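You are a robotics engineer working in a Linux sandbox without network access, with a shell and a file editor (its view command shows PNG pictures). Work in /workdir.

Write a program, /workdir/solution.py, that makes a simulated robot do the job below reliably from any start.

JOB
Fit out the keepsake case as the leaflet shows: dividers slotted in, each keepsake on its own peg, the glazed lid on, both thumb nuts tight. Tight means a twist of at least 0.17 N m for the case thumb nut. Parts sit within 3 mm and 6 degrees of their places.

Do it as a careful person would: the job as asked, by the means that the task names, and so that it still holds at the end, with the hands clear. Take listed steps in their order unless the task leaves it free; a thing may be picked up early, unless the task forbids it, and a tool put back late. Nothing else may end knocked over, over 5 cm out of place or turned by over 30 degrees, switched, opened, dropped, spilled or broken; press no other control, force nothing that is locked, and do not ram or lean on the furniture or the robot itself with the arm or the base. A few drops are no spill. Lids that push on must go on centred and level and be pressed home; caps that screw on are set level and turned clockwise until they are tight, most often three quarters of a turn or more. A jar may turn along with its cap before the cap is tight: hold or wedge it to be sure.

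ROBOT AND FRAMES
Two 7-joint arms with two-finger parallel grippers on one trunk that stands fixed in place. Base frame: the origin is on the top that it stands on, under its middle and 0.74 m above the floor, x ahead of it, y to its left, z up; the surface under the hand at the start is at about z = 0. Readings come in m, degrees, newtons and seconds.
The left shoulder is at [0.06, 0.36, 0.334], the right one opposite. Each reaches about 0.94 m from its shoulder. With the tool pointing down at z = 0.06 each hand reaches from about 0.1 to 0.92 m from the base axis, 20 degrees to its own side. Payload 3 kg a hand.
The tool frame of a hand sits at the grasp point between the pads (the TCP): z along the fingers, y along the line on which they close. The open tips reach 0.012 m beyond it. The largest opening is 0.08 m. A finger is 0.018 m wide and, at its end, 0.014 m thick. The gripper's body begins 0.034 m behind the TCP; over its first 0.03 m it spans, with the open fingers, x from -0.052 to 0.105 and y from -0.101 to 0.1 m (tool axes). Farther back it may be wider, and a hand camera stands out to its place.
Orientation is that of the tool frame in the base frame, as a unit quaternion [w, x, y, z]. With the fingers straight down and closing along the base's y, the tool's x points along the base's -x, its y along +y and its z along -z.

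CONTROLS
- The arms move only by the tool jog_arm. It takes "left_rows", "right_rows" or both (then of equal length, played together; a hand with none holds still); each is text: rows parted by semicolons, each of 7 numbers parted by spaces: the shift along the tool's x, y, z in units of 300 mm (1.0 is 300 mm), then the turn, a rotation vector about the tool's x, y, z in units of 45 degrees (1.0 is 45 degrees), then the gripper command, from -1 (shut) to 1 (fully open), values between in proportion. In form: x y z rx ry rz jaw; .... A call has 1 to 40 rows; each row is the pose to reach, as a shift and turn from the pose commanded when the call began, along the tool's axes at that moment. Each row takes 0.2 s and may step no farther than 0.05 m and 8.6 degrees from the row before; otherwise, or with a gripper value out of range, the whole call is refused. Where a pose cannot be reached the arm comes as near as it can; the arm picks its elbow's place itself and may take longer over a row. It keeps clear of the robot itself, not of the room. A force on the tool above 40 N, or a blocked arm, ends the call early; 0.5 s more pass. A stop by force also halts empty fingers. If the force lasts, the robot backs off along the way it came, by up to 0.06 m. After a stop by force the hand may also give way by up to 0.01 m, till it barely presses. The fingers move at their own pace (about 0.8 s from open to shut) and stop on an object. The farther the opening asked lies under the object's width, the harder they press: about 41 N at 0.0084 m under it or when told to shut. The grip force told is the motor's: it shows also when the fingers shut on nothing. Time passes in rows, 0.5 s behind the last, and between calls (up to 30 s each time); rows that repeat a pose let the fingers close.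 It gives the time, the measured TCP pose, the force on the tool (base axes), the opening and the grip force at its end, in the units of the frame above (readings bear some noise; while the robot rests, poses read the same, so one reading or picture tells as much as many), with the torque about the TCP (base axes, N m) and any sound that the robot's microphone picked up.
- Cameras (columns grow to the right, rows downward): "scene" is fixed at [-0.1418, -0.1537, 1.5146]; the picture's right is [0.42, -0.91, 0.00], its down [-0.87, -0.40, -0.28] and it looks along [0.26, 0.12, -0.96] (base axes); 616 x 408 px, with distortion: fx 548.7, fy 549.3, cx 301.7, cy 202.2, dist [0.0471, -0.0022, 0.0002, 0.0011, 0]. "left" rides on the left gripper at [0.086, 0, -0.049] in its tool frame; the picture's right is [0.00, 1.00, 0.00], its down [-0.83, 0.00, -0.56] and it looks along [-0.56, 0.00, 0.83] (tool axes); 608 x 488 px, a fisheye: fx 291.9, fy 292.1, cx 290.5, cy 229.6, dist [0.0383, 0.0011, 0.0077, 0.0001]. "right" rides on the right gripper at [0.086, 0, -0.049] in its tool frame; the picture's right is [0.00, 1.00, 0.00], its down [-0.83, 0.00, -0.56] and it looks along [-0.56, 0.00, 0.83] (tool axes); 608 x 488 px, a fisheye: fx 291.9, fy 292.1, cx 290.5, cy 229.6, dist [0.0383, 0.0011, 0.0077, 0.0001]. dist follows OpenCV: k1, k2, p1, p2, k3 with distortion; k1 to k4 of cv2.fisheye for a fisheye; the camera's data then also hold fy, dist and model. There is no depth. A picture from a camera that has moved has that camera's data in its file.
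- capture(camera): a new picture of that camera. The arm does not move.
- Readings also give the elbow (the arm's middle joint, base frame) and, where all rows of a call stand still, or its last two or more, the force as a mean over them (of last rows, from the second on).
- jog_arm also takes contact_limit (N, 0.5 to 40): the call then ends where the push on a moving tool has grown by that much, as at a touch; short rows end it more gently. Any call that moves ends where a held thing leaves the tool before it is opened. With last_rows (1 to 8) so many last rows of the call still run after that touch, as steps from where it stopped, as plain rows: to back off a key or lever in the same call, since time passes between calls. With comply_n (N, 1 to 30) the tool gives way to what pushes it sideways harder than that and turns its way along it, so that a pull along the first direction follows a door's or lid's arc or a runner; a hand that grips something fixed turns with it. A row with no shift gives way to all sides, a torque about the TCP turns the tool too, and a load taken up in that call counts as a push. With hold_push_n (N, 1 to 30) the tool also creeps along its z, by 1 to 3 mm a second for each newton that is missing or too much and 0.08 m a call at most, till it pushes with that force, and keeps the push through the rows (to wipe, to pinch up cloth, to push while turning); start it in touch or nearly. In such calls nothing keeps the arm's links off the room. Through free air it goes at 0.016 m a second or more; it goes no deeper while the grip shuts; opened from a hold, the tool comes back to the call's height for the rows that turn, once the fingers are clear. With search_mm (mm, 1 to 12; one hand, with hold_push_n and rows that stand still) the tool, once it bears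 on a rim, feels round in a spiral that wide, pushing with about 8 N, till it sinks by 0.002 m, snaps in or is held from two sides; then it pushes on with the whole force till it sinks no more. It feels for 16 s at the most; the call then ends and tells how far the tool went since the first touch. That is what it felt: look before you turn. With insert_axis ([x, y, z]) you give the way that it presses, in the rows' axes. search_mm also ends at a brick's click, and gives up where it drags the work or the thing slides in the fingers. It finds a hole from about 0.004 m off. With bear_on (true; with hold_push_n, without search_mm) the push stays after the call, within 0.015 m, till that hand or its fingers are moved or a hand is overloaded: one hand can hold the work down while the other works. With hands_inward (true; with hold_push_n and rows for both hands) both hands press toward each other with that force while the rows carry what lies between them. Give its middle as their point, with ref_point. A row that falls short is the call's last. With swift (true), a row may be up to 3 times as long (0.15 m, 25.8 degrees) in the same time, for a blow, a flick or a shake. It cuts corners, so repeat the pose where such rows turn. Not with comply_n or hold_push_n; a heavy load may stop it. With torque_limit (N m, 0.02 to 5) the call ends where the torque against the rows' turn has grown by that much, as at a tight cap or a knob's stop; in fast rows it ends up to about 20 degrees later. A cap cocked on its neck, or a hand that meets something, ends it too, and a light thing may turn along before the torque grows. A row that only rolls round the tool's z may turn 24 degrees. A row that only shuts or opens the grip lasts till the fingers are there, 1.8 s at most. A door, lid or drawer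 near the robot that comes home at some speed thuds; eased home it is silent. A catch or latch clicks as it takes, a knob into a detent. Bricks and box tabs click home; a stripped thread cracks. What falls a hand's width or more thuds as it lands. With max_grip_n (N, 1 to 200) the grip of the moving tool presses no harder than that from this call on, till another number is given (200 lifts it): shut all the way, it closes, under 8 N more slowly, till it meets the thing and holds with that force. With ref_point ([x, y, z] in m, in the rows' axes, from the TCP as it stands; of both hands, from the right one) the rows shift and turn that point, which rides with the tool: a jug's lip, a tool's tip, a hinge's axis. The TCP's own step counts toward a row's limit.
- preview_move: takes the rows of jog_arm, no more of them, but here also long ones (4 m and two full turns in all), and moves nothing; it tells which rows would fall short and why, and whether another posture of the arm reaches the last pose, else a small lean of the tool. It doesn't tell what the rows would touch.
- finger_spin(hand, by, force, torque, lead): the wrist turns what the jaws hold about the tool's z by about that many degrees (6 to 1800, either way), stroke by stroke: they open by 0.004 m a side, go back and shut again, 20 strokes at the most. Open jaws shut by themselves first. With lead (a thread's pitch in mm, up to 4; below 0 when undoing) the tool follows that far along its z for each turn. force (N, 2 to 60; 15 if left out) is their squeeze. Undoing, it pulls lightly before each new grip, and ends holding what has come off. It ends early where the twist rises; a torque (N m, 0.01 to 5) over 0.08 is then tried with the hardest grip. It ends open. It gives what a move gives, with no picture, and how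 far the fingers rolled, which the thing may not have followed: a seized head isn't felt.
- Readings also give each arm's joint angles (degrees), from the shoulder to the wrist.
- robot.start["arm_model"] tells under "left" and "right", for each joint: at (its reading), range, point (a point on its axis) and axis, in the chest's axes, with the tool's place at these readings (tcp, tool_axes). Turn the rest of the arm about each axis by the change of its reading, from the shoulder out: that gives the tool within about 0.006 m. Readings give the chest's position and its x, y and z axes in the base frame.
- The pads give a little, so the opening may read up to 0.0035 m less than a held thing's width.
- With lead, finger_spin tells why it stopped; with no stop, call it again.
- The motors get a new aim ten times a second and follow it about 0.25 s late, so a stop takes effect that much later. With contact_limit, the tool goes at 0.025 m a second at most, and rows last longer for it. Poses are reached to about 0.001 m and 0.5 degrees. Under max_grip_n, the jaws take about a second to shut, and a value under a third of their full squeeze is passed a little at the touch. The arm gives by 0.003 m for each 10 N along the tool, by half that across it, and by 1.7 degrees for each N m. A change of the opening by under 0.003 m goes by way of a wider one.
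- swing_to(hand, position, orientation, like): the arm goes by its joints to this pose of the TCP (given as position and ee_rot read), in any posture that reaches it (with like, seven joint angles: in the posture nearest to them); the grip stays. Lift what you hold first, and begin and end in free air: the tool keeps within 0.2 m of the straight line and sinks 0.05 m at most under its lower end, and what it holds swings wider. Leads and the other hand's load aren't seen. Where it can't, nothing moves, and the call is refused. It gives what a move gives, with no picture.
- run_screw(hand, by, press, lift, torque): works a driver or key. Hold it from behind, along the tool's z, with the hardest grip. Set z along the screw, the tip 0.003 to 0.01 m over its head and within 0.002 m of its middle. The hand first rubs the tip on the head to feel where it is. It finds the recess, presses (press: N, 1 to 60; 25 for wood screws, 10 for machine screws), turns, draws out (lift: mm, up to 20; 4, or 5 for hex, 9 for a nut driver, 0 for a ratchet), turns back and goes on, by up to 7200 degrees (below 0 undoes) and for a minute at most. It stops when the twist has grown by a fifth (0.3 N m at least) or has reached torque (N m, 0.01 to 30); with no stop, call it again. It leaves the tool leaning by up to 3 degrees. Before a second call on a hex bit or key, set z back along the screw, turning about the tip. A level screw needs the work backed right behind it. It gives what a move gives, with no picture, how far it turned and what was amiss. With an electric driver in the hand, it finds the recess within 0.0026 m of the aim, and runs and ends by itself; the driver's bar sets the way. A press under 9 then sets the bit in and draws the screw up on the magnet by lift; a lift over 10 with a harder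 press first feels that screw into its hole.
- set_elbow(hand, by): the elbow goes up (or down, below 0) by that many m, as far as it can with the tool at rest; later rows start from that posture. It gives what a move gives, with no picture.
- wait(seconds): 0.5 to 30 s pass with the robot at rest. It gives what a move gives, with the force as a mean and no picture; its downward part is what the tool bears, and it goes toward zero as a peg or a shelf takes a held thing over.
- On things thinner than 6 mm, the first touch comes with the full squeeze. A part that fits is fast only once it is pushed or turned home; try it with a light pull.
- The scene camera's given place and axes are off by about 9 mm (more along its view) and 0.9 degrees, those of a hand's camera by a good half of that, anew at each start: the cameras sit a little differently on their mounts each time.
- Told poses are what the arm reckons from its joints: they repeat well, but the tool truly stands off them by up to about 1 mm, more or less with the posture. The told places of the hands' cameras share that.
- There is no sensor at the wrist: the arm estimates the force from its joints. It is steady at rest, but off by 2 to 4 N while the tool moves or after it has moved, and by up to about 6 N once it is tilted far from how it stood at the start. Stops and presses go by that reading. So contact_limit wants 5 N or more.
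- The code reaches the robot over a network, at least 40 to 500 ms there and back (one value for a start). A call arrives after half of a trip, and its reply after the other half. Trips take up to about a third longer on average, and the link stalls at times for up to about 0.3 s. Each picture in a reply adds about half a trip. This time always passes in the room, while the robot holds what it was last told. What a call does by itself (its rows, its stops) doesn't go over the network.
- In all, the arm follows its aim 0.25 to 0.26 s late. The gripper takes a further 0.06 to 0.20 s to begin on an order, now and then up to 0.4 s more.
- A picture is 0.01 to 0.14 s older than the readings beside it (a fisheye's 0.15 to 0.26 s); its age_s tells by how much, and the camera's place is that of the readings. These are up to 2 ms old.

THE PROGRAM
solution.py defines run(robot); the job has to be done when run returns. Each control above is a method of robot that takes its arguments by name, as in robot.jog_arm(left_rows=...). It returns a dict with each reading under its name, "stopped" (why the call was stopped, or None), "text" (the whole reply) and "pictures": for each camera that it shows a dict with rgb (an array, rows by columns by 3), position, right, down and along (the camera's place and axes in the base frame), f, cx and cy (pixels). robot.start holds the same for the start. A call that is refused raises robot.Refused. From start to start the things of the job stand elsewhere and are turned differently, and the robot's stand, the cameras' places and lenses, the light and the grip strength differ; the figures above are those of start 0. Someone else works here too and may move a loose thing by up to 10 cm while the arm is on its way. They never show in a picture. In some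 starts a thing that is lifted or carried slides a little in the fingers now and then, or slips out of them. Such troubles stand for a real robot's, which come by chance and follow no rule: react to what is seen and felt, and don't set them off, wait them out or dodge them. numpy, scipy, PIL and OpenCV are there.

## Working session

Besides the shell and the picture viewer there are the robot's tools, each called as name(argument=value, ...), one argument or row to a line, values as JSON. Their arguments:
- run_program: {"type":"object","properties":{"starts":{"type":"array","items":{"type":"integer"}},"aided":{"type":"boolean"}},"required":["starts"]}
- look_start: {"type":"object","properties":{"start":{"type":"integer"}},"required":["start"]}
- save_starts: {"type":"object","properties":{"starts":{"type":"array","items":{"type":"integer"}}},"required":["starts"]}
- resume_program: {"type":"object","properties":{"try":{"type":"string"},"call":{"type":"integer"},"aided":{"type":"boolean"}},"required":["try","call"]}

Start 0 reads:
time_s: 0.0
left_position: [0.607, 0.1656, 0.2991]
left_ee_rot: [0.001, 0.0, 1.0, 0.0]
left_contact_force: [0.0, 0.0, 0.0]
left_wrist_torque: [0.0, 0.0, 0.0]
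left_opening: 0.0799
left_grip_force: 0.1
left_joint angles: [15.0, 7.3, 4.8, 114.3, -0.7, 58.3, 20.1]
left_elbow: [0.176, 0.3219, 0.637]
right_position: [0.5534, -0.3901, 0.3426]
right_ee_rot: [0.0, 0.0, 1.0, 0.0]
right_contact_force: [0.0, 0.0, 0.0]
right_wrist_torque: [0.0, 0.0, 0.0]
right_opening: 0.0799
right_grip_force: 0.1
right_joint angles: [-3.0, -9.5, -0.5, 127.9, -0.1, 61.7, -3.4]
right_elbow: [0.0891, -0.362, 0.659]
chest position: [-0.0001, -0.0001, 0.334]
chest axes: [[1.0, 0.0, 0.0], [0.0, 1.0, 0.0], [0.0, 0.0, 1.0]]
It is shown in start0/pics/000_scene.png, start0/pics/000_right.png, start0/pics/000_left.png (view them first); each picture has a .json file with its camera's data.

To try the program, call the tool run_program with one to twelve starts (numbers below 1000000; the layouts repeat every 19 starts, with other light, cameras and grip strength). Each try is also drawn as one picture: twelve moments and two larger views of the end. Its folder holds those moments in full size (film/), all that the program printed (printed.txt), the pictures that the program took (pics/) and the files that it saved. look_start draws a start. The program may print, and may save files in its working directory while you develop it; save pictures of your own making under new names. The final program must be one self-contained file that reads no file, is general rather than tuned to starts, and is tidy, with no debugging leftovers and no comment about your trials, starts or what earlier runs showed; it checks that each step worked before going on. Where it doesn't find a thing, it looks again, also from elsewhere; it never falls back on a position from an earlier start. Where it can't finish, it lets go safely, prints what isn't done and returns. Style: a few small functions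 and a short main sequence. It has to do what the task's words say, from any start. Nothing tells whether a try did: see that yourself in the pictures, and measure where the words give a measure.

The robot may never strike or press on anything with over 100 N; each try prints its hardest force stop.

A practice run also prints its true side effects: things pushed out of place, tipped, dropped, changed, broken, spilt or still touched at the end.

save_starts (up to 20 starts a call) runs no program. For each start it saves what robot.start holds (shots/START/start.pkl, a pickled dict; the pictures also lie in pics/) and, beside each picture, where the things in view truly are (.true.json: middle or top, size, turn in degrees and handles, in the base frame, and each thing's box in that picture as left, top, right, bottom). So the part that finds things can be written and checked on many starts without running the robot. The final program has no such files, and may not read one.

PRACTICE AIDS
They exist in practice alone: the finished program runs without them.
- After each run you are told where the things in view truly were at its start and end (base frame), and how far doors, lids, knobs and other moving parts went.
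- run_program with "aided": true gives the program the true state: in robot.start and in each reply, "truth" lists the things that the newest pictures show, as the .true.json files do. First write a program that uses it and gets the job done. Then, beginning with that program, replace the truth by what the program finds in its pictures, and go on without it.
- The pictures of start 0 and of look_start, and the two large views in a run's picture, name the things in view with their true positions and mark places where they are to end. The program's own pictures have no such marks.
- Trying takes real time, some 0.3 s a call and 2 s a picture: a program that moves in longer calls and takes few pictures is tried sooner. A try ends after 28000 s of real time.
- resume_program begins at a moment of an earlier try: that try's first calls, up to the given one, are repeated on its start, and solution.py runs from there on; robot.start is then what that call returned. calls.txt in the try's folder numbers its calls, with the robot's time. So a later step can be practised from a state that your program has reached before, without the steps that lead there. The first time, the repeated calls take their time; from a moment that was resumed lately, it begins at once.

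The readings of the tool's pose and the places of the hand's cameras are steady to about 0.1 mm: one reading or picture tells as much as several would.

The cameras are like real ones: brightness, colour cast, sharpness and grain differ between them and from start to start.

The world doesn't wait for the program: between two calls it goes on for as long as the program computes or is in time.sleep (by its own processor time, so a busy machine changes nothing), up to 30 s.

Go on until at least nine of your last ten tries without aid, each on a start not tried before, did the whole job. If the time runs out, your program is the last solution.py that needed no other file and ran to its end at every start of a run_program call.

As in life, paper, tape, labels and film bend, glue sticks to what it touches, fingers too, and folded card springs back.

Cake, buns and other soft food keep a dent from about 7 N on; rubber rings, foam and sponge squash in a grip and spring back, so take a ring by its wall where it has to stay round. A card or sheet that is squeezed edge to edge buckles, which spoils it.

```bash
cd /workdir; ls -laR . | head -50; cat start0/pics/*.json; nproc; free -g; python3 -c "import cv2, scipy, numpy, sys; print(cv2.__version__, scipy.__version__, numpy.__version__, sys.version)"
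```

```text
.:
total 16
drwxr-xr-x  4 agent agent 4096 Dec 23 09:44 .
drwxr-xr-x 22 root  root  4096 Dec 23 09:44 ..
drwxr-xr-x  2 agent agent 4096 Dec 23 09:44 pics
drwxr-xr-x  3 agent agent 4096 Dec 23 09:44 start0

./pics:
total 8
drwxr-xr-x 2 agent agent 4096 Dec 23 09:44 .
drwxr-xr-x 4 agent agent 4096 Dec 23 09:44 ..

./start0:
total 12
drwxr-xr-x 3 agent agent 4096 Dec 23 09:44 .
drwxr-xr-x 4 agent agent 4096 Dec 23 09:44 ..
drwxr-xr-x 2 agent agent 4096 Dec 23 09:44 pics

./start0/pics:
total 1124
drwxr-xr-x 2 agent agent   4096 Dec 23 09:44 .
drwxr-xr-x 3 agent agent   4096 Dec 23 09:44 ..
-rw-r--r-- 1 agent agent    270 Jan  1  1970 000_left.json
-rw-r--r-- 1 agent agent 377382 Jan  1  1970 000_left.png
-rw-r--r-- 1 agent agent    272 Jan  1  1970 000_right.json
-rw-r--r-- 1 agent agent 355955 Jan  1  1970 000_right.png
-rw-r--r-- 1 agent agent    277 Jan  1  1970 000_scene.json
-rw-r--r-- 1 agent agent 389722 Jan  1  1970 000_scene.png
{"position": [0.5203, 0.1654, 0.3481], "right": [0.0025, 1.0, 0.0008], "down": [0.8258, -0.0025, 0.5639], "along": [0.5639, -0.0008, -0.8258], "f": 291.9, "cx": 290.5, "cy": 229.6, "fy": 292.1, "dist": [0.0383, 0.0011, 0.0077, 0.0001], "model": "fisheye", "age_s": 0.17}{"position": [0.4675, -0.3907, 0.3916], "right": [0.0025, 1.0, 0.0011], "down": [0.8274, -0.0027, 0.5617], "along": [0.5617, -0.0005, -0.8274], "f": 291.9, "cx": 290.5, "cy": 229.6, "fy": 292.1, "dist": [0.0383, 0.0011, 0.0077, 0.0001], "model": "fisheye", "age_s": 0.219}{"position": [-0.1418, -0.1537, 1.5146], "right": [0.4172, -0.9088, 0.0], "down": [-0.8716, -0.4001, -0.2833], "along": [0.2575, 0.1182, -0.959], "f": 548.7, "cx": 301.7, "cy": 202.2, "fy": 549.3, "dist": [0.0471, -0.0022, 0.0002, 0.0011, 0], "model": "radial", "age_s": 0.123}2
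               total        used        free      shared  buff/cache   available
Mem:               3           0           3           0           0           3
Swap:              0           0           0
4.12.0 1.16.1 2.3.5 3.13.15 (main, Aug  5 2026, 12:25:43) [GCC 15.3.0]
```

View /workdir/start0/pics/000_scene.png

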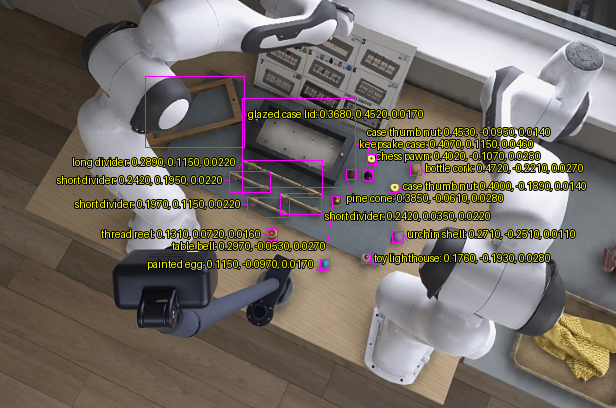

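View /workdir/start0/pics/000_right.png

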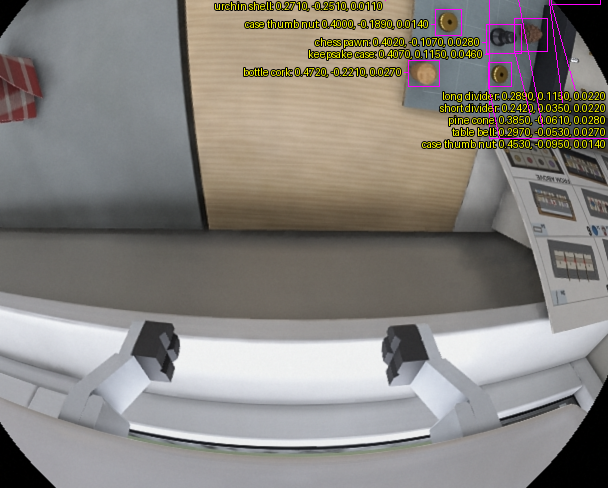

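View /workdir/start0/pics/000_left.png

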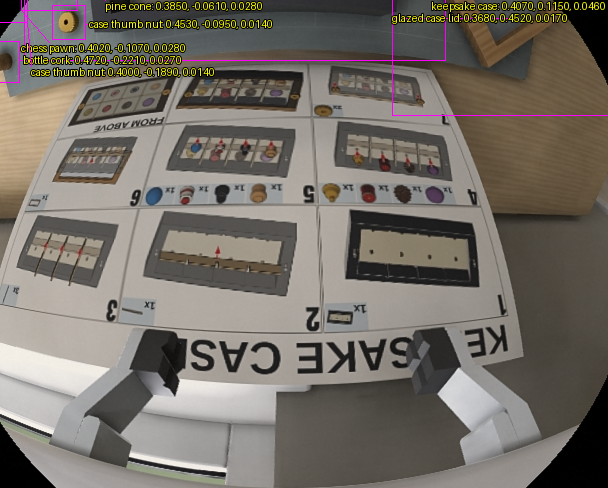

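save_starts(
  starts=[0,1,2,3,4,5,6,7,8,9,10,11,12,13,14,15,16,17,18],
)

```text
shots/0: start.pkl, pics/000_scene.true.json, pics/000_right.true.json, pics/000_left.true.json
shots/1: start.pkl, pics/000_scene.true.json, pics/000_right.true.json, pics/000_left.true.json
shots/2: start.pkl, pics/000_scene.true.json, pics/000_right.true.json, pics/000_left.true.json
shots/3: start.pkl, pics/000_scene.true.json, pics/000_right.true.json, pics/000_left.true.json
shots/4: start.pkl, pics/000_scene.true.json, pics/000_right.true.json, pics/000_left.true.json
shots/5: start.pkl, pics/000_scene.true.json, pics/000_right.true.json, pics/000_left.true.json
shots/6: start.pkl, pics/000_scene.true.json, pics/000_right.true.json, pics/000_left.true.json
shots/7: start.pkl, pics/000_scene.true.json, pics/000_right.true.json, pics/000_left.true.json
shots/8: start.pkl, pics/000_scene.true.json, pics/000_right.true.json, pics/000_left.true.json
shots/9: start.pkl, pics/000_scene.true.json, pics/000_right.true.json, pics/000_left.true.json
shots/10: start.pkl, pics/000_scene.true.json, pics/000_right.true.json, pics/000_left.true.json
shots/11: start.pkl, pics/000_scene.true.json, pics/000_right.true.json, pics/000_left.true.json
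shots/12: start.pkl, pics/000_scene.true.json, pics/000_right.true.json, pics/000_left.true.json
shots/13: start.pkl, pics/000_scene.true.json, pics/000_right.true.json, pics/000_left.true.json
shots/14: start.pkl, pics/000_scene.true.json, pics/000_right.true.json, pics/000_left.true.json
shots/15: start.pkl, pics/000_scene.true.json, pics/000_right.true.json, pics/000_left.true.json
shots/16: start.pkl, pics/000_scene.true.json, pics/000_right.true.json, pics/000_left.true.json
shots/17: start.pkl, pics/000_scene.true.json, pics/000_right.true.json, pics/000_left.true.json
shots/18: start.pkl, pics/000_scene.true.json, pics/000_right.true.json, pics/000_left.true.json
```

```bash
cd /workdir; ls shots/0 shots/0/pics; cat shots/0/pics/000_scene.true.json; python3 -c "
import pickle
d=pickle.load(open('shots/0/start.pkl','rb'))
for k,v in d.items():
    if k!='pictures': print(k,':',v)
    else:
        for c,p in v.items(): print(c,{a:(b if a!='rgb' else b.shape) for a,b in p.items()})
"
```

```text
shots/0:
pics
start.pkl

shots/0/pics:
000_left.json
000_left.png
000_left.true.json
000_right.json
000_right.png
000_right.true.json
000_scene.json
000_scene.png
000_scene.true.json
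{"time_s": 0.0, "things": [{"name": "keepsake case", "centre": [0.407, 0.115, 0.046], "size": [0.288, 0.148, 0.073], "yaw": -90.0, "tilt": 0, "foot_top_z": [0.009, 0.082], "box": [242, 98, 355, 187]}, {"name": "long divider", "centre": [0.289, 0.115, 0.022], "size": [0.249, 0.004, 0.026], "yaw": -90.0, "tilt": 0, "foot_top_z": [0.009, 0.035], "box": [242, 160, 322, 197]}, {"name": "short divider", "centre": [0.242, 0.195, 0.022], "size": [0.125, 0.004, 0.026], "yaw": -90.0, "tilt": 0, "foot_top_z": [0.009, 0.035], "box": [229, 171, 270, 192]}, {"name": "short divider", "centre": [0.242, 0.035, 0.022], "size": [0.125, 0.004, 0.026], "yaw": -90.0, "tilt": 0, "foot_top_z": [0.009, 0.035], "box": [280, 193, 321, 214]}, {"name": "short divider", "centre": [0.197, 0.115, 0.022], "size": [0.125, 0.004, 0.026], "yaw": -90.0, "tilt": 0, "foot_top_z": [0.009, 0.035], "box": [247, 197, 289, 217]}, {"name": "urchin shell", "centre": [0.271, -0.251, 0.011], "size": [0.03, 0.03, 0.022], "yaw": 7.0, "tilt": 0, "foot_top_z": [0.0, 0.022], "box": [392, 231, 403, 242]}, {"name": "pine cone", "centre": [0.385, -0.061, 0.028], "size": [0.026, 0.026, 0.037], "yaw": -73.0, "tilt": 0, "foot_top_z": [0.009, 0.046], "box": [346, 169, 356, 179]}, {"name": "thread reel", "centre": [0.131, 0.072, 0.016], "size": [0.026, 0.026, 0.032], "yaw": 82.0, "tilt": 0, "foot_top_z": [0.0, 0.032], "box": [267, 228, 277, 240]}, {"name": "table bell", "centre": [0.297, -0.053, 0.027], "size": [0.028, 0.028, 0.036], "yaw": -177.0, "tilt": 0, "foot_top_z": [0.009, 0.045], "box": [332, 196, 341, 205]}, {"name": "bottle cork", "centre": [0.472, -0.221, 0.027], "size": [0.027, 0.027, 0.035], "yaw": -78.0, "tilt": 0, "foot_top_z": [0.009, 0.044], "box": [410, 163, 421, 175]}, {"name": "chess pawn", "centre": [0.402, -0.107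, 0.028], "size": [0.026, 0.026, 0.038], "yaw": -66.0, "tilt": 0, "foot_top_z": [0.009, 0.047], "box": [363, 170, 372, 180]}, {"name": "toy lighthouse", "centre": [0.176, -0.193, 0.028], "size": [0.024, 0.024, 0.038], "yaw": -145.0, "tilt": 0, "foot_top_z": [0.009, 0.047], "box": [361, 253, 370, 263]}, {"name": "painted egg", "centre": [0.115, -0.097, 0.017], "size": [0.026, 0.026, 0.035], "yaw": 172.0, "tilt": 0, "foot_top_z": [0.0, 0.035], "box": [320, 259, 329, 270]}, {"name": "glazed case lid", "centre": [0.368, 0.452, 0.017], "size": [0.288, 0.148, 0.016], "yaw": -50.0, "tilt": 0, "foot_top_z": [0.009, 0.025], "box": [145, 76, 244, 147]}, {"name": "case thumb nut", "centre": [0.453, -0.095, 0.014], "size": [0.025, 0.025, 0.01], "yaw": 23.0, "tilt": 0, "foot_top_z": [0.009, 0.019], "box": [367, 154, 376, 164]}, {"name": "case thumb nut", "centre": [0.4, -0.189, 0.014], "size": [0.025, 0.025, 0.01], "yaw": -60.0, "tilt": 0, "foot_top_z": [0.009, 0.019], "box": [389, 183, 399, 192]}]}stopped : None
text : time_s: 0.0
left_position: [0.607, 0.1656, 0.2991]
left_ee_rot: [0.001, 0.0, 1.0, 0.0]
left_contact_force: [0.0, 0.0, 0.0]
left_wrist_torque: [0.0, 0.0, 0.0]
left_opening: 0.0799
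left_grip_force: 0.1
left_joint angles: [15.0, 7.3, 4.8, 114.3, -0.7, 58.3, 20.1]
left_elbow: [0.176, 0.3219, 0.637]
right_position: [0.5534, -0.3901, 0.3426]
right_ee_rot: [0.0, 0.0, 1.0, 0.0]
right_contact_force: [0.0, 0.0, 0.0]
right_wrist_torque: [0.0, 0.0, 0.0]
right_opening: 0.0799
right_grip_force: 0.1
right_joint angles: [-3.0, -9.5, -0.5, 127.9, -0.1, 61.7, -3.4]
right_elbow: [0.0891, -0.362, 0.659]
chest position: [-0.0001, -0.0001, 0.334]
chest axes: [[1.0, 0.0, 0.0], [0.0, 1.0, 0.0], [0.0, 0.0, 1.0]]
time_s : 0.0
left_position : [0.607, 0.1656, 0.2991]
left_ee_rot : [0.001, 0.0, 1.0, 0.0]
left_contact_force : [0.0, 0.0, 0.0]
left_wrist_torque : [0.0, 0.0, 0.0]
left_opening : 0.0799
left_grip_force : 0.1
left_joint angles : [15.0, 7.3, 4.8, 114.3, -0.7, 58.3, 20.1]
left_elbow : [0.176, 0.3219, 0.637]
right_position : [0.5534, -0.3901, 0.3426]
right_ee_rot : [0.0, 0.0, 1.0, 0.0]
right_contact_force : [0.0, 0.0, 0.0]
right_wrist_torque : [0.0, 0.0, 0.0]
right_opening : 0.0799
right_grip_force : 0.1
right_joint angles : [-3.0, -9.5, -0.5, 127.9, -0.1, 61.7, -3.4]
right_elbow : [0.0891, -0.362, 0.659]
chest position : [-0.0001, -0.0001, 0.334]
chest axes : [[1.0, 0.0, 0.0], [0.0, 1.0, 0.0], [0.0, 0.0, 1.0]]
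scene {'position': array([-0.1418, -0.1537,  1.5146]), 'right': array([ 0.4172, -0.9088,  0.    ]), 'down': array([-0.8716, -0.4001, -0.2833]), 'along': array([ 0.2575,  0.1182, -0.959 ]), 'f': 548.7, 'cx': 301.7, 'cy': 202.2, 'fy': 549.3, 'dist': array([ 0.0471, -0.0022,  0.0002,  0.0011,  0.    ]), 'model': 'radial', 'age_s': 0.123, 'rgb': (408, 616, 3)}
right {'position': array([ 0.4675, -0.3907,  0.3916]), 'right': array([0.0025, 1.    , 0.0011]), 'down': array([ 0.8274, -0.0027,  0.5617]), 'along': array([ 5.617e-01, -5.000e-04, -8.274e-01]), 'f': 291.9, 'cx': 290.5, 'cy': 229.6, 'fy': 292.1, 'dist': array([0.0383, 0.0011, 0.0077, 0.0001]), 'model': 'fisheye', 'age_s': 0.219, 'rgb': (488, 608, 3)}
left {'position': array([0.5203, 0.1654, 0.3481]), 'right': array([2.5e-03, 1.0e+00, 8.0e-04]), 'down': array([ 0.8258, -0.0025,  0.5639]), 'along': array([ 5.639e-01, -8.000e-04, -8.258e-01]), 'f': 291.9, 'cx': 290.5, 'cy': 229.6, 'fy': 292.1, 'dist': array([0.0383, 0.0011, 0.0077, 0.0001]), 'model': 'fisheye', 'age_s': 0.17, 'rgb': (488, 608, 3)}
arm_model : {'left': {'at': [14.99, 7.31, 4.75, 114.33, -0.74, 58.27, 20.09], 'range': [[-164.0, 164.0], [-99.0, 99.0], [-164.0, 164.0], [6.0, 174.0], [-164.0, 164.0], [-33.0, 179.0], [-209.0, 119.0]], 'point': [[0.06, 0.36, 0.0], [0.06, 0.36, 0.0], [0.0988, 0.3496, 0.3135], [0.1758, 0.3219, 0.303], [0.524, 0.1958, 0.172], [0.524, 0.1958, 0.172], [0.6068, 0.1655, 0.0652]], 'axis': [[0.0, 0.0, -1.0], [0.2586, 0.966, 0.0], [-0.1229, 0.0329, -0.9919], [0.3371, 0.9414, -0.0105], [-0.7999, 0.2923, 0.5241], [0.3435, 0.9391, 0.0005], [-0.0021, 0.0002, 1.0]], 'slides': [False, False, False, False, False, False, False], 'tcp': [0.607, 0.1655, -0.0348], 'tool_axes': [[-1.0, 0.0, -0.0021], [0.0, 1.0, -0.0002], [0.0021, -0.0002, -1.0]]}, 'right':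 {'at': [-3.01, -9.5, -0.46, 127.86, -0.08, 61.65, -3.42], 'range': [[-164.0, 164.0], [-99.0, 99.0], [-164.0, 164.0], [6.0, 174.0], [-164.0, 164.0], [-33.0, 179.0], [-209.0, 119.0]], 'point': [[0.06, -0.36, 0.0], [0.06, -0.36, 0.0], [0.0079, -0.3573, 0.3117], [0.0891, -0.3622, 0.3253], [0.4655, -0.3848, 0.2155], [0.4655, -0.3848, 0.2155], [0.5534, -0.3901, 0.1085]], 'axis': [[0.0, 0.0, 1.0], [0.0526, 0.9986, 0.0], [-0.1649, 0.0087, 0.9863], [0.0605, 0.9982, 0.0013], [0.8784, -0.0526, -0.475], [0.0598, 0.9982, 0.0001], [-0.0002, 0.0001, -1.0]], 'slides': [False, False, False, False, False, False, False], 'tcp': [0.5533, -0.3901, 0.0085], 'tool_axes': [[-1.0, 0.0001, 0.0002], [0.0001, 1.0, 0.0001], [-0.0002, 0.0001, -1.0]]}}
```

```bash
cd /workdir; python3 -c "
import json,pickle
for s in range(19):
    t=json.load(open(f'shots/{s}/pics/000_scene.true.json'))
    d=pickle.load(open(f'shots/{s}/start.pkl','rb'))
    print('---',s,d['left_position'],d['right_position'],d['pictures']['scene']['position'], d['pictures']['scene']['f'], d['pictures']['scene']['rgb'].shape,d['pictures']['left']['f'],d['pictures']['left']['rgb'].shape, d['chest position'])
    for x in t['things']: print('  ',x['name'],x['centre'],x['size'],x['yaw'],x['tilt'],x['foot_top_z'])
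" | head -150
python3 -c "
from PIL import Image
ims=[Image.open(f'/workdir/shots/{s}/pics/000_scene.png') for s in range(19)]
print([i.size for i in ims])
for k in range(4):
    W=Image.new('RGB',(616*3,408*2))
    for j,i in enumerate(ims[k*6:k*6+6]): W.paste(i,((j%3)*616,(j//3)*408))
    W.save(f'/tmp/m{k}.png')
"
```

```text
--- 0 [0.607, 0.1656, 0.2991] [0.5534, -0.3901, 0.3426] [-0.1418 -0.1537  1.5146] 548.7 (408, 616, 3) 291.9 (488, 608, 3) [-0.0001, -0.0001, 0.334]
   keepsake case [0.407, 0.115, 0.046] [0.288, 0.148, 0.073] -90.0 0 [0.009, 0.082]
   long divider [0.289, 0.115, 0.022] [0.249, 0.004, 0.026] -90.0 0 [0.009, 0.035]
   short divider [0.242, 0.195, 0.022] [0.125, 0.004, 0.026] -90.0 0 [0.009, 0.035]
   short divider [0.242, 0.035, 0.022] [0.125, 0.004, 0.026] -90.0 0 [0.009, 0.035]
   short divider [0.197, 0.115, 0.022] [0.125, 0.004, 0.026] -90.0 0 [0.009, 0.035]
   urchin shell [0.271, -0.251, 0.011] [0.03, 0.03, 0.022] 7.0 0 [0.0, 0.022]
   pine cone [0.385, -0.061, 0.028] [0.026, 0.026, 0.037] -73.0 0 [0.009, 0.046]
   thread reel [0.131, 0.072, 0.016] [0.026, 0.026, 0.032] 82.0 0 [0.0, 0.032]
   table bell [0.297, -0.053, 0.027] [0.028, 0.028, 0.036] -177.0 0 [0.009, 0.045]
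   bottle cork [0.472, -0.221, 0.027] [0.027, 0.027, 0.035] -78.0 0 [0.009, 0.044]
   chess pawn [0.402, -0.107, 0.028] [0.026, 0.026, 0.038] -66.0 0 [0.009, 0.047]
   toy lighthouse [0.176, -0.193, 0.028] [0.024, 0.024, 0.038] -145.0 0 [0.009, 0.047]
   painted egg [0.115, -0.097, 0.017] [0.026, 0.026, 0.035] 172.0 0 [0.0, 0.035]
   glazed case lid [0.368, 0.452, 0.017] [0.288, 0.148, 0.016] -50.0 0 [0.009, 0.025]
   case thumb nut [0.453, -0.095, 0.014] [0.025, 0.025, 0.01] 23.0 0 [0.009, 0.019]
   case thumb nut [0.4, -0.189, 0.014] [0.025, 0.025, 0.01] -60.0 0 [0.009, 0.019]
--- 1 [0.6206, 0.2975, 0.3198] [0.5067, -0.2147, 0.3542] [-0.0842 -0.279   0.8682] 466.7 (408, 616, 3) 291.9 (488, 608, 3) [0.0001, -0.0002, 0.3339]
   keepsake case [0.407, 0.215, 0.046] [0.288, 0.148, 0.073] -90.0 0 [0.009, 0.082]
   long divider [0.289, 0.215, 0.022] [0.249, 0.004, 0.026] -90.0 0 [0.009, 0.035]
   short divider [0.242, 0.295, 0.022] [0.125, 0.004, 0.026] -90.0 0 [0.009, 0.035]
   short divider [0.242, 0.135, 0.022] [0.125, 0.004, 0.026] -90.0 0 [0.009, 0.035]
   short divider [0.197, 0.215, 0.022] [0.125, 0.004, 0.026] -90.0 0 [0.009, 0.035]
   urchin shell [0.177, 0.061, 0.02] [0.03, 0.03, 0.022] -147.0 0 [0.009, 0.031]
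   pine cone [0.256, -0.163, 0.011] [0.026, 0.026, 0.037] -4.0 103 [-0.008, 0.03]
   thread reel [0.336, -0.019, 0.025] [0.026, 0.026, 0.032] -112.0 0 [0.009, 0.041]
   table bell [0.601, -0.055, 0.018] [0.028, 0.028, 0.036] 38.0 0 [0.0, 0.036]
   bottle cork [0.394, -0.127, 0.027] [0.027, 0.027, 0.035] -153.0 0 [0.009, 0.044]
   chess pawn [0.058, 0.069, 0.019] [0.026, 0.026, 0.038] 176.0 0 [0.0, 0.038]
   toy lighthouse [0.462, -0.033, 0.028] [0.024, 0.024, 0.038] 38.0 0 [0.009, 0.047]
   painted egg [0.503, -0.128, 0.026] [0.026, 0.026, 0.035] 119.0 0 [0.009, 0.044]
   glazed case lid [0.347, 0.475, 0.017] [0.288, 0.148, 0.016] 0.0 0 [0.009, 0.025]
   case thumb nut [0.383, -0.037, 0.014] [0.025, 0.025, 0.01] 80.0 0 [0.009, 0.019]
   case thumb nut [0.252, -0.08, 0.014] [0.025, 0.025, 0.01] -105.0 0 [0.009, 0.019]
--- 2 [0.6799, 0.1387, 0.3191] [0.4646, -0.3216, 0.3492] [ 0.0874 -0.6673  0.6728] 469.5 (408, 616, 3) 291.9 (488, 608, 3) [-0.0, 0.0, 0.3338]
   keepsake case [0.407, 0.115, 0.046] [0.288, 0.148, 0.073] -90.0 0 [0.009, 0.082]
   long divider [0.289, 0.115, 0.022] [0.249, 0.004, 0.026] -90.0 0 [0.009, 0.035]
   short divider [0.242, 0.195, 0.022] [0.125, 0.004, 0.026] -90.0 0 [0.009, 0.035]
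   short divider [0.242, 0.035, 0.022] [0.125, 0.004, 0.026] -90.0 0 [0.009, 0.035]
   short divider [0.197, 0.115, 0.022] [0.125, 0.004, 0.026] -90.0 0 [0.009, 0.035]
   urchin shell [0.13, -0.104, 0.011] [0.03, 0.03, 0.022] -102.0 0 [0.0, 0.022]
   pine cone [0.289, -0.281, 0.019] [0.026, 0.026, 0.037] 52.0 0 [0.0, 0.037]
   thread reel [0.212, -0.223, 0.025] [0.026, 0.026, 0.032] 83.0 0 [0.009, 0.041]
   table bell [0.429, -0.186, 0.027] [0.028, 0.028, 0.036] -16.0 0 [0.009, 0.045]
   bottle cork [0.576, -0.16, 0.018] [0.027, 0.027, 0.035] 119.0 0 [0.0, 0.035]
   chess pawn [0.439, -0.267, 0.01] [0.026, 0.026, 0.038] 0.0 99 [-0.01, 0.03]
   toy lighthouse [0.436, -0.121, 0.028] [0.024, 0.024, 0.038] 0.0 0 [0.009, 0.047]
   painted egg [0.278, -0.174, 0.026] [0.026, 0.026, 0.035] -23.0 0 [0.009, 0.044]
   glazed case lid [0.273, 0.393, 0.017] [0.288, 0.148, 0.016] 173.0 0 [0.009, 0.025]
   case thumb nut [0.202, -0.068, 0.014] [0.025, 0.025, 0.01] -17.0 0 [0.009, 0.019]
   keepsake leaflet [0.63, 0.115, 0.133] [0.42, 0.193, 0.265] -90.0 0 [0.0, 0.265]
--- 3 [0.6267, 0.143, 0.3348] [0.5921, -0.3708, 0.3505] [ 0.0154 -0.0326  1.1518] 548.7 (408, 616, 3) 291.9 (488, 608, 3) [0.0, -0.0001, 0.334]
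   keepsake case [0.407, 0.115, 0.046] [0.288, 0.148, 0.073] -90.0 0 [0.009, 0.082]
   long divider [0.289, 0.115, 0.022] [0.249, 0.004, 0.026] -90.0 0 [0.009, 0.035]
   short divider [0.242, 0.195, 0.022] [0.125, 0.004, 0.026] -90.0 0 [0.009, 0.035]
   short divider [0.242, 0.035, 0.022] [0.125, 0.004, 0.026] -90.0 0 [0.009, 0.035]
   short divider [0.197, 0.115, 0.022] [0.125, 0.004, 0.026] -90.0 0 [0.009, 0.035]
   urchin shell [0.508, -0.154, 0.02] [0.03, 0.03, 0.022] -78.0 0 [0.009, 0.031]
   pine cone [0.139, -0.051, 0.019] [0.026, 0.026, 0.037] -170.0 0 [0.0, 0.037]
   thread reel [0.349, -0.228, 0.025] [0.026, 0.026, 0.032] 172.0 0 [0.009, 0.041]
   table bell [0.471, -0.252, 0.022] [0.028, 0.028, 0.036] 12.0 22 [-0.001, 0.045]
   bottle cork [0.276, -0.265, 0.018] [0.027, 0.027, 0.035] -54.0 0 [0.0, 0.035]
   chess pawn [0.175, -0.278, 0.019] [0.026, 0.026, 0.038] -83.0 0 [0.0, 0.038]
   toy lighthouse [0.234, -0.059, 0.028] [0.024, 0.024, 0.038] -145.0 0 [0.009, 0.047]
   painted egg [0.12, 0.031, 0.017] [0.026, 0.026, 0.035] 102.0 0 [0.0, 0.035]
   glazed case lid [0.304, 0.354, 0.017] [0.288, 0.148, 0.016] 2.0 0 [0.009, 0.025]
   case thumb nut [0.273, -0.131, 0.014] [0.025, 0.025, 0.01] -16.0 0 [0.009, 0.019]
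   case thumb nut [0.157, -0.112, 0.005] [0.025, 0.025, 0.01] 94.0 0 [0.0, 0.01]
--- 4 [0.6045, 0.1036, 0.3053] [0.5005, -0.449, 0.3637] [ 0.0513 -0.1952  1.1138] 542.5 (408, 616, 3) 291.9 (488, 608, 3) [0.0001, -0.0001, 0.3339]
   keepsake case [0.4, 0.118, 0.046] [0.288, 0.148, 0.073] -90.0 0 [0.009, 0.082]
   long divider [0.282, 0.117, 0.022] [0.249, 0.004, 0.026] -90.0 0 [0.009, 0.035]
   short divider [0.235, 0.197, 0.022] [0.125, 0.004, 0.026] -90.0 0 [0.009, 0.035]
   short divider [0.236, 0.037, 0.022] [0.125, 0.004, 0.026] -90.0 0 [0.009, 0.035]
   short divider [0.19, 0.117, 0.022] [0.125, 0.004, 0.026] -90.0 0 [0.009, 0.035]
   urchin shell [0.288, -0.12, 0.02] [0.03, 0.03, 0.022] -24.0 0 [0.009, 0.031]
   pine cone [0.226, -0.246, 0.019] [0.026, 0.026, 0.037] 101.0 0 [0.0, 0.037]
   thread reel [0.609, -0.151, 0.016] [0.026, 0.026, 0.032] -86.0 0 [0.0, 0.032]
   table bell [0.267, -0.19, 0.027] [0.028, 0.028, 0.036] -67.0 0 [0.009, 0.045]
   bottle cork [0.497, -0.197, 0.027] [0.027, 0.027, 0.035] 5.0 0 [0.009, 0.044]
   chess pawn [0.126, -0.012, 0.01] [0.026, 0.026, 0.038] 109.0 99 [-0.01, 0.03]
   toy lighthouse [0.29, -0.268, 0.011] [0.024, 0.024, 0.038] 178.0 92 [-0.005, 0.027]
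   painted egg [0.378, -0.262, 0.017] [0.026, 0.026, 0.035] -126.0 0 [0.0, 0.035]
   glazed case lid [0.288, 0.401, 0.017] [0.288, 0.148, 0.016] -167.0 0 [0.009, 0.025]
   case thumb nut [0.089, 0.159, 0.005] [0.025, 0.025, 0.01] -177.0 0 [0.0, 0.01]
   case thumb nut [0.091, -0.114, 0.005] [0.025, 0.025, 0.01] 21.0 0 [0.0, 0.01]
--- 5 [0.62, 0.2024, 0.3329] [0.5982, -0.3182, 0.3221] [-0.0987  0.024   0.8792] 306.1 (408, 616, 3) 291.9 (488, 608, 3) [0.0001, -0.0, 0.3341]
   keepsake case [0.407, 0.115, 0.046] [0.288, 0.148, 0.073] -90.0 0 [0.009, 0.082]
   long divider [0.289, 0.115, 0.022] [0.249, 0.004, 0.026] -90.0 0 [0.009, 0.035]
   short divider [0.242, 0.195, 0.022] [0.125, 0.004, 0.026] -90.0 0 [0.009, 0.035]
   short divider [0.242, 0.035, 0.022] [0.125, 0.004, 0.026] -90.0 0 [0.009, 0.035]
   short divider [0.197, 0.115, 0.022] [0.125, 0.004, 0.026] -90.0 0 [0.009, 0.035]
   urchin shell [0.092, -0.218, 0.011] [0.03, 0.03, 0.022] 141.0 0 [0.0, 0.022]
   pine cone [0.317, -0.075, 0.028] [0.026, 0.026, 0.037] -17.0 0 [0.009, 0.046]
   thread reel [0.214, -0.228, 0.025] [0.026, 0.026, 0.032] 88.0 0 [0.009, 0.041]
   table bell [0.613, -0.175, 0.018] [0.028, 0.028, 0.036] -93.0 0 [0.0, 0.036]
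   bottle cork [0.518, -0.132, 0.027] [0.027, 0.027, 0.035] -21.0 0 [0.009, 0.044]
   chess pawn [0.127, -0.063, 0.019] [0.026, 0.026, 0.038] -146.0 0 [0.0, 0.038]
   toy lighthouse [0.449, -0.231, 0.028] [0.024, 0.024, 0.038] 19.0 0 [0.009, 0.047]
   painted egg [0.31, -0.271, 0.017] [0.026, 0.026, 0.035] 113.0 0 [0.0, 0.035]
   glazed case lid [0.299, 0.461, 0.017] [0.288, 0.148, 0.016] -27.0 0 [0.009, 0.025]
   case thumb nut [0.161, 0.095, 0.01] [0.025, 0.025, 0.01] -24.0 24 [-0.002, 0.021]
   case thumb nut [0.113, 0.144, 0.005] [0.025, 0.025, 0.01] -37.0 0 [0.0, 0.01]
--- 6 [0.4804, 0.1814, 0.3224] [0.5138, -0.1676, 0.3149] [-0.1964 -0.2274  0.9372] 391.3 (408, 616, 3) 291.9 (488, 608, 3) [-0.0002, -0.0001, 0.3341]
   keepsake case [0.421, 0.202, 0.046] [0.288, 0.148, 0.073] -95.0 0 [0.009, 0.082]
   long divider [0.289, 0.215, 0.022] [0.249, 0.004, 0.026] -90.0 0 [0.009, 0.035]
   short divider [0.242, 0.295, 0.022] [0.125, 0.004, 0.026] -90.0 0 [0.009, 0.035]
   short divider [0.242, 0.135, 0.022] [0.125, 0.004, 0.026] -90.0 0 [0.009, 0.035]
   short divider [0.197, 0.215, 0.022] [0.125, 0.004, 0.026] -90.0 0 [0.009, 0.035]
   urchin shell [0.114, 0.152, 0.011] [0.03, 0.03, 0.022] -3.0 0 [0.0, 0.022]
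   pine cone [0.418, -0.222, 0.019] [0.026, 0.026, 0.037] -101.0 0 [0.0, 0.037]
   thread reel [0.296, 0.041, 0.025] [0.026, 0.026, 0.032] 73.0 0 [0.009, 0.041]
   table bell [0.398, -0.022, 0.027] [0.028, 0.028, 0.036] 36.0 0 [0.009, 0.045]
   bottle cork [0.496, -0.089, 0.027] [0.027, 0.027, 0.035] 40.0 0 [0.009, 0.044]
   chess pawn [0.58, -0.03, 0.019] [0.026, 0.026, 0.038] 81.0 0 [0.0, 0.038]
   toy lighthouse [0.489, -0.042, 0.028] [0.024, 0.024, 0.038] -84.0 0 [0.009, 0.047]
   painted egg [0.074, -0.038, 0.017] [0.026, 0.026, 0.035] -113.0 0 [0.0, 0.035]
   glazed case lid [0.3, 0.557, 0.017] [0.288, 0.148, 0.016] 5.0 0 [0.009, 0.025]
   case thumb nut [0.111, 0.243, 0.005] [0.025, 0.025, 0.01] 171.0 0 [0.0, 0.01]
   case thumb nut [0.288, -0.141, 0.011] [0.025, 0.025, 0.01] 120.0 32 [-0.002, 0.024]
--- 7 [0.489, 0.4599, 0.2922] [0.4847, 0.0168, 0.3368] [-0.1353 -0.3226  0.8631] 414.8 (408, 616, 3) 291.9 (488, 608, 3) [0.0, -0.0001, 0.334]
   keepsake case [0.407, 0.215, 0.046] [0.288, 0.148, 0.073] -90.0 0 [0.009, 0.082]
   long divider [0.289, 0.215, 0.022] [0.249, 0.004, 0.026] -90.0 0 [0.009, 0.035]
   short divider [0.242, 0.295, 0.022] [0.125, 0.004, 0.026] -90.0 0 [0.009, 0.035]
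   short divider [0.242, 0.135, 0.022] [0.125, 0.004, 0.026] -90.0 0 [0.009, 0.035]
   short divider [0.197, 0.215, 0.022] [0.125, 0.004, 0.026] -90.0 0 [0.009, 0.035]
   urchin shell [0.589, -0.084, 0.011] [0.03, 0.03, 0.022] -168.0 0 [0.0, 0.022]
   pine cone [0.265, -0.128, 0.028] [0.026, 0.026, 0.037] 176.0 0 [0.009, 0.046]
   thread reel [0.127, -0.027, 0.013] [0.026, 0.026, 0.032] -101.0 90 [-0.003, 0.028]
   table bell [0.247, -0.172, 0.018] [0.028, 0.028, 0.036] -100.0 0 [0.0, 0.036]
   bottle cork [0.185, -0.133, 0.027] [0.027, 0.027, 0.035] -91.0 0 [0.009, 0.044]
   chess pawn [0.22, 0.035, 0.028] [0.026, 0.026, 0.038] 51.0 0 [0.009, 0.047]
   toy lighthouse [0.515, -0.119, 0.028] [0.024, 0.024, 0.038] 159.0 0 [0.009, 0.047]
   painted egg [0.152, 0.25, 0.017] [0.026, 0.026, 0.035] -76.0 0 [0.0, 0.035]
   glazed case lid [0.386, 0.544, 0.017] [0.288, 0.148, 0.016] -64.0 0 [0.009, 0.025]
   case thumb nut [0.118, -0.113, 0.005] [0.025, 0.025, 0.01] -61.0 0 [0.0, 0.01]
   case thumb nut [0.09, 0.213, 0.005] [0.025, 0.025, 0.01] -16.0 0 [0.0, 0.01]
--- 8 [0.5584, 0.03, 0.2603] [0.4352, -0.3014, 0.3372] [-0.0318  0.0959  1.0348] 548.7 (408, 616, 3) 291.9 (488, 608, 3) [-0.0002, -0.0002, 0.3339]
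   keepsake case [0.407, 0.065, 0.046] [0.288, 0.148, 0.073] -90.0 0 [0.009, 0.082]
   long divider [0.289, 0.065, 0.022] [0.249, 0.004, 0.026] -90.0 0 [0.009, 0.035]
   short divider [0.242, 0.145, 0.022] [0.125, 0.004, 0.026] -90.0 0 [0.009, 0.035]
   short divider [0.242, -0.015, 0.022] [0.125, 0.004, 0.026] -90.0 0 [0.009, 0.035]
   short divider [0.197, 0.065, 0.022] [0.125, 0.004, 0.026] -90.0 0 [0.009, 0.035]
   urchin shell [0.2, -0.111, 0.02] [0.03, 0.03, 0.022] 27.0 0 [0.009, 0.031]
   pine cone [0.117, -0.07, 0.019] [0.026, 0.026, 0.037] -99.0 0 [0.0, 0.037]
   thread reel [0.272, -0.33, 0.013] [0.026, 0.026, 0.032] 170.0 90 [-0.005, 0.031]
   table bell [0.285, -0.132, 0.027] [0.028, 0.028, 0.036] -70.0 0 [0.009, 0.045]
   bottle cork [0.435, -0.332, 0.018] [0.027, 0.027, 0.035] -148.0 0 [0.0, 0.035]
   chess pawn [0.374, -0.196, 0.028] [0.026, 0.026, 0.038] -130.0 0 [0.009, 0.047]
   toy lighthouse [0.553, -0.254, 0.011] [0.024, 0.024, 0.038] 87.0 92 [-0.006, 0.028]
   painted egg [0.42, -0.14, 0.026] [0.026, 0.026, 0.035] 24.0 0 [0.009, 0.044]
[(616, 408), (616, 408), (616, 408), (616, 408), (616, 408), (616, 408), (616, 408), (616, 408), (616, 408), (616, 408), (616, 408), (616, 408), (616, 408), (616, 408), (616, 408), (616, 408), (616, 408), (616, 408), (616, 408)]Traceback (most recent call last):
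  File "<string>", line 7, in <module>
    for x in t['things']: print('  ',x['name'],x['centre'],x['size'],x['yaw'],x['tilt'],x['foot_top_z'])
                          ~~~~~^^^^^^^^^^^^^^^^^^^^^^^^^^^^^^^^^^^^^^^^^^^^^^^^^^^^^^^^^^^^^^^^^^^^^^^^^
BrokenPipeError: [Errno 32] Broken pipe
```

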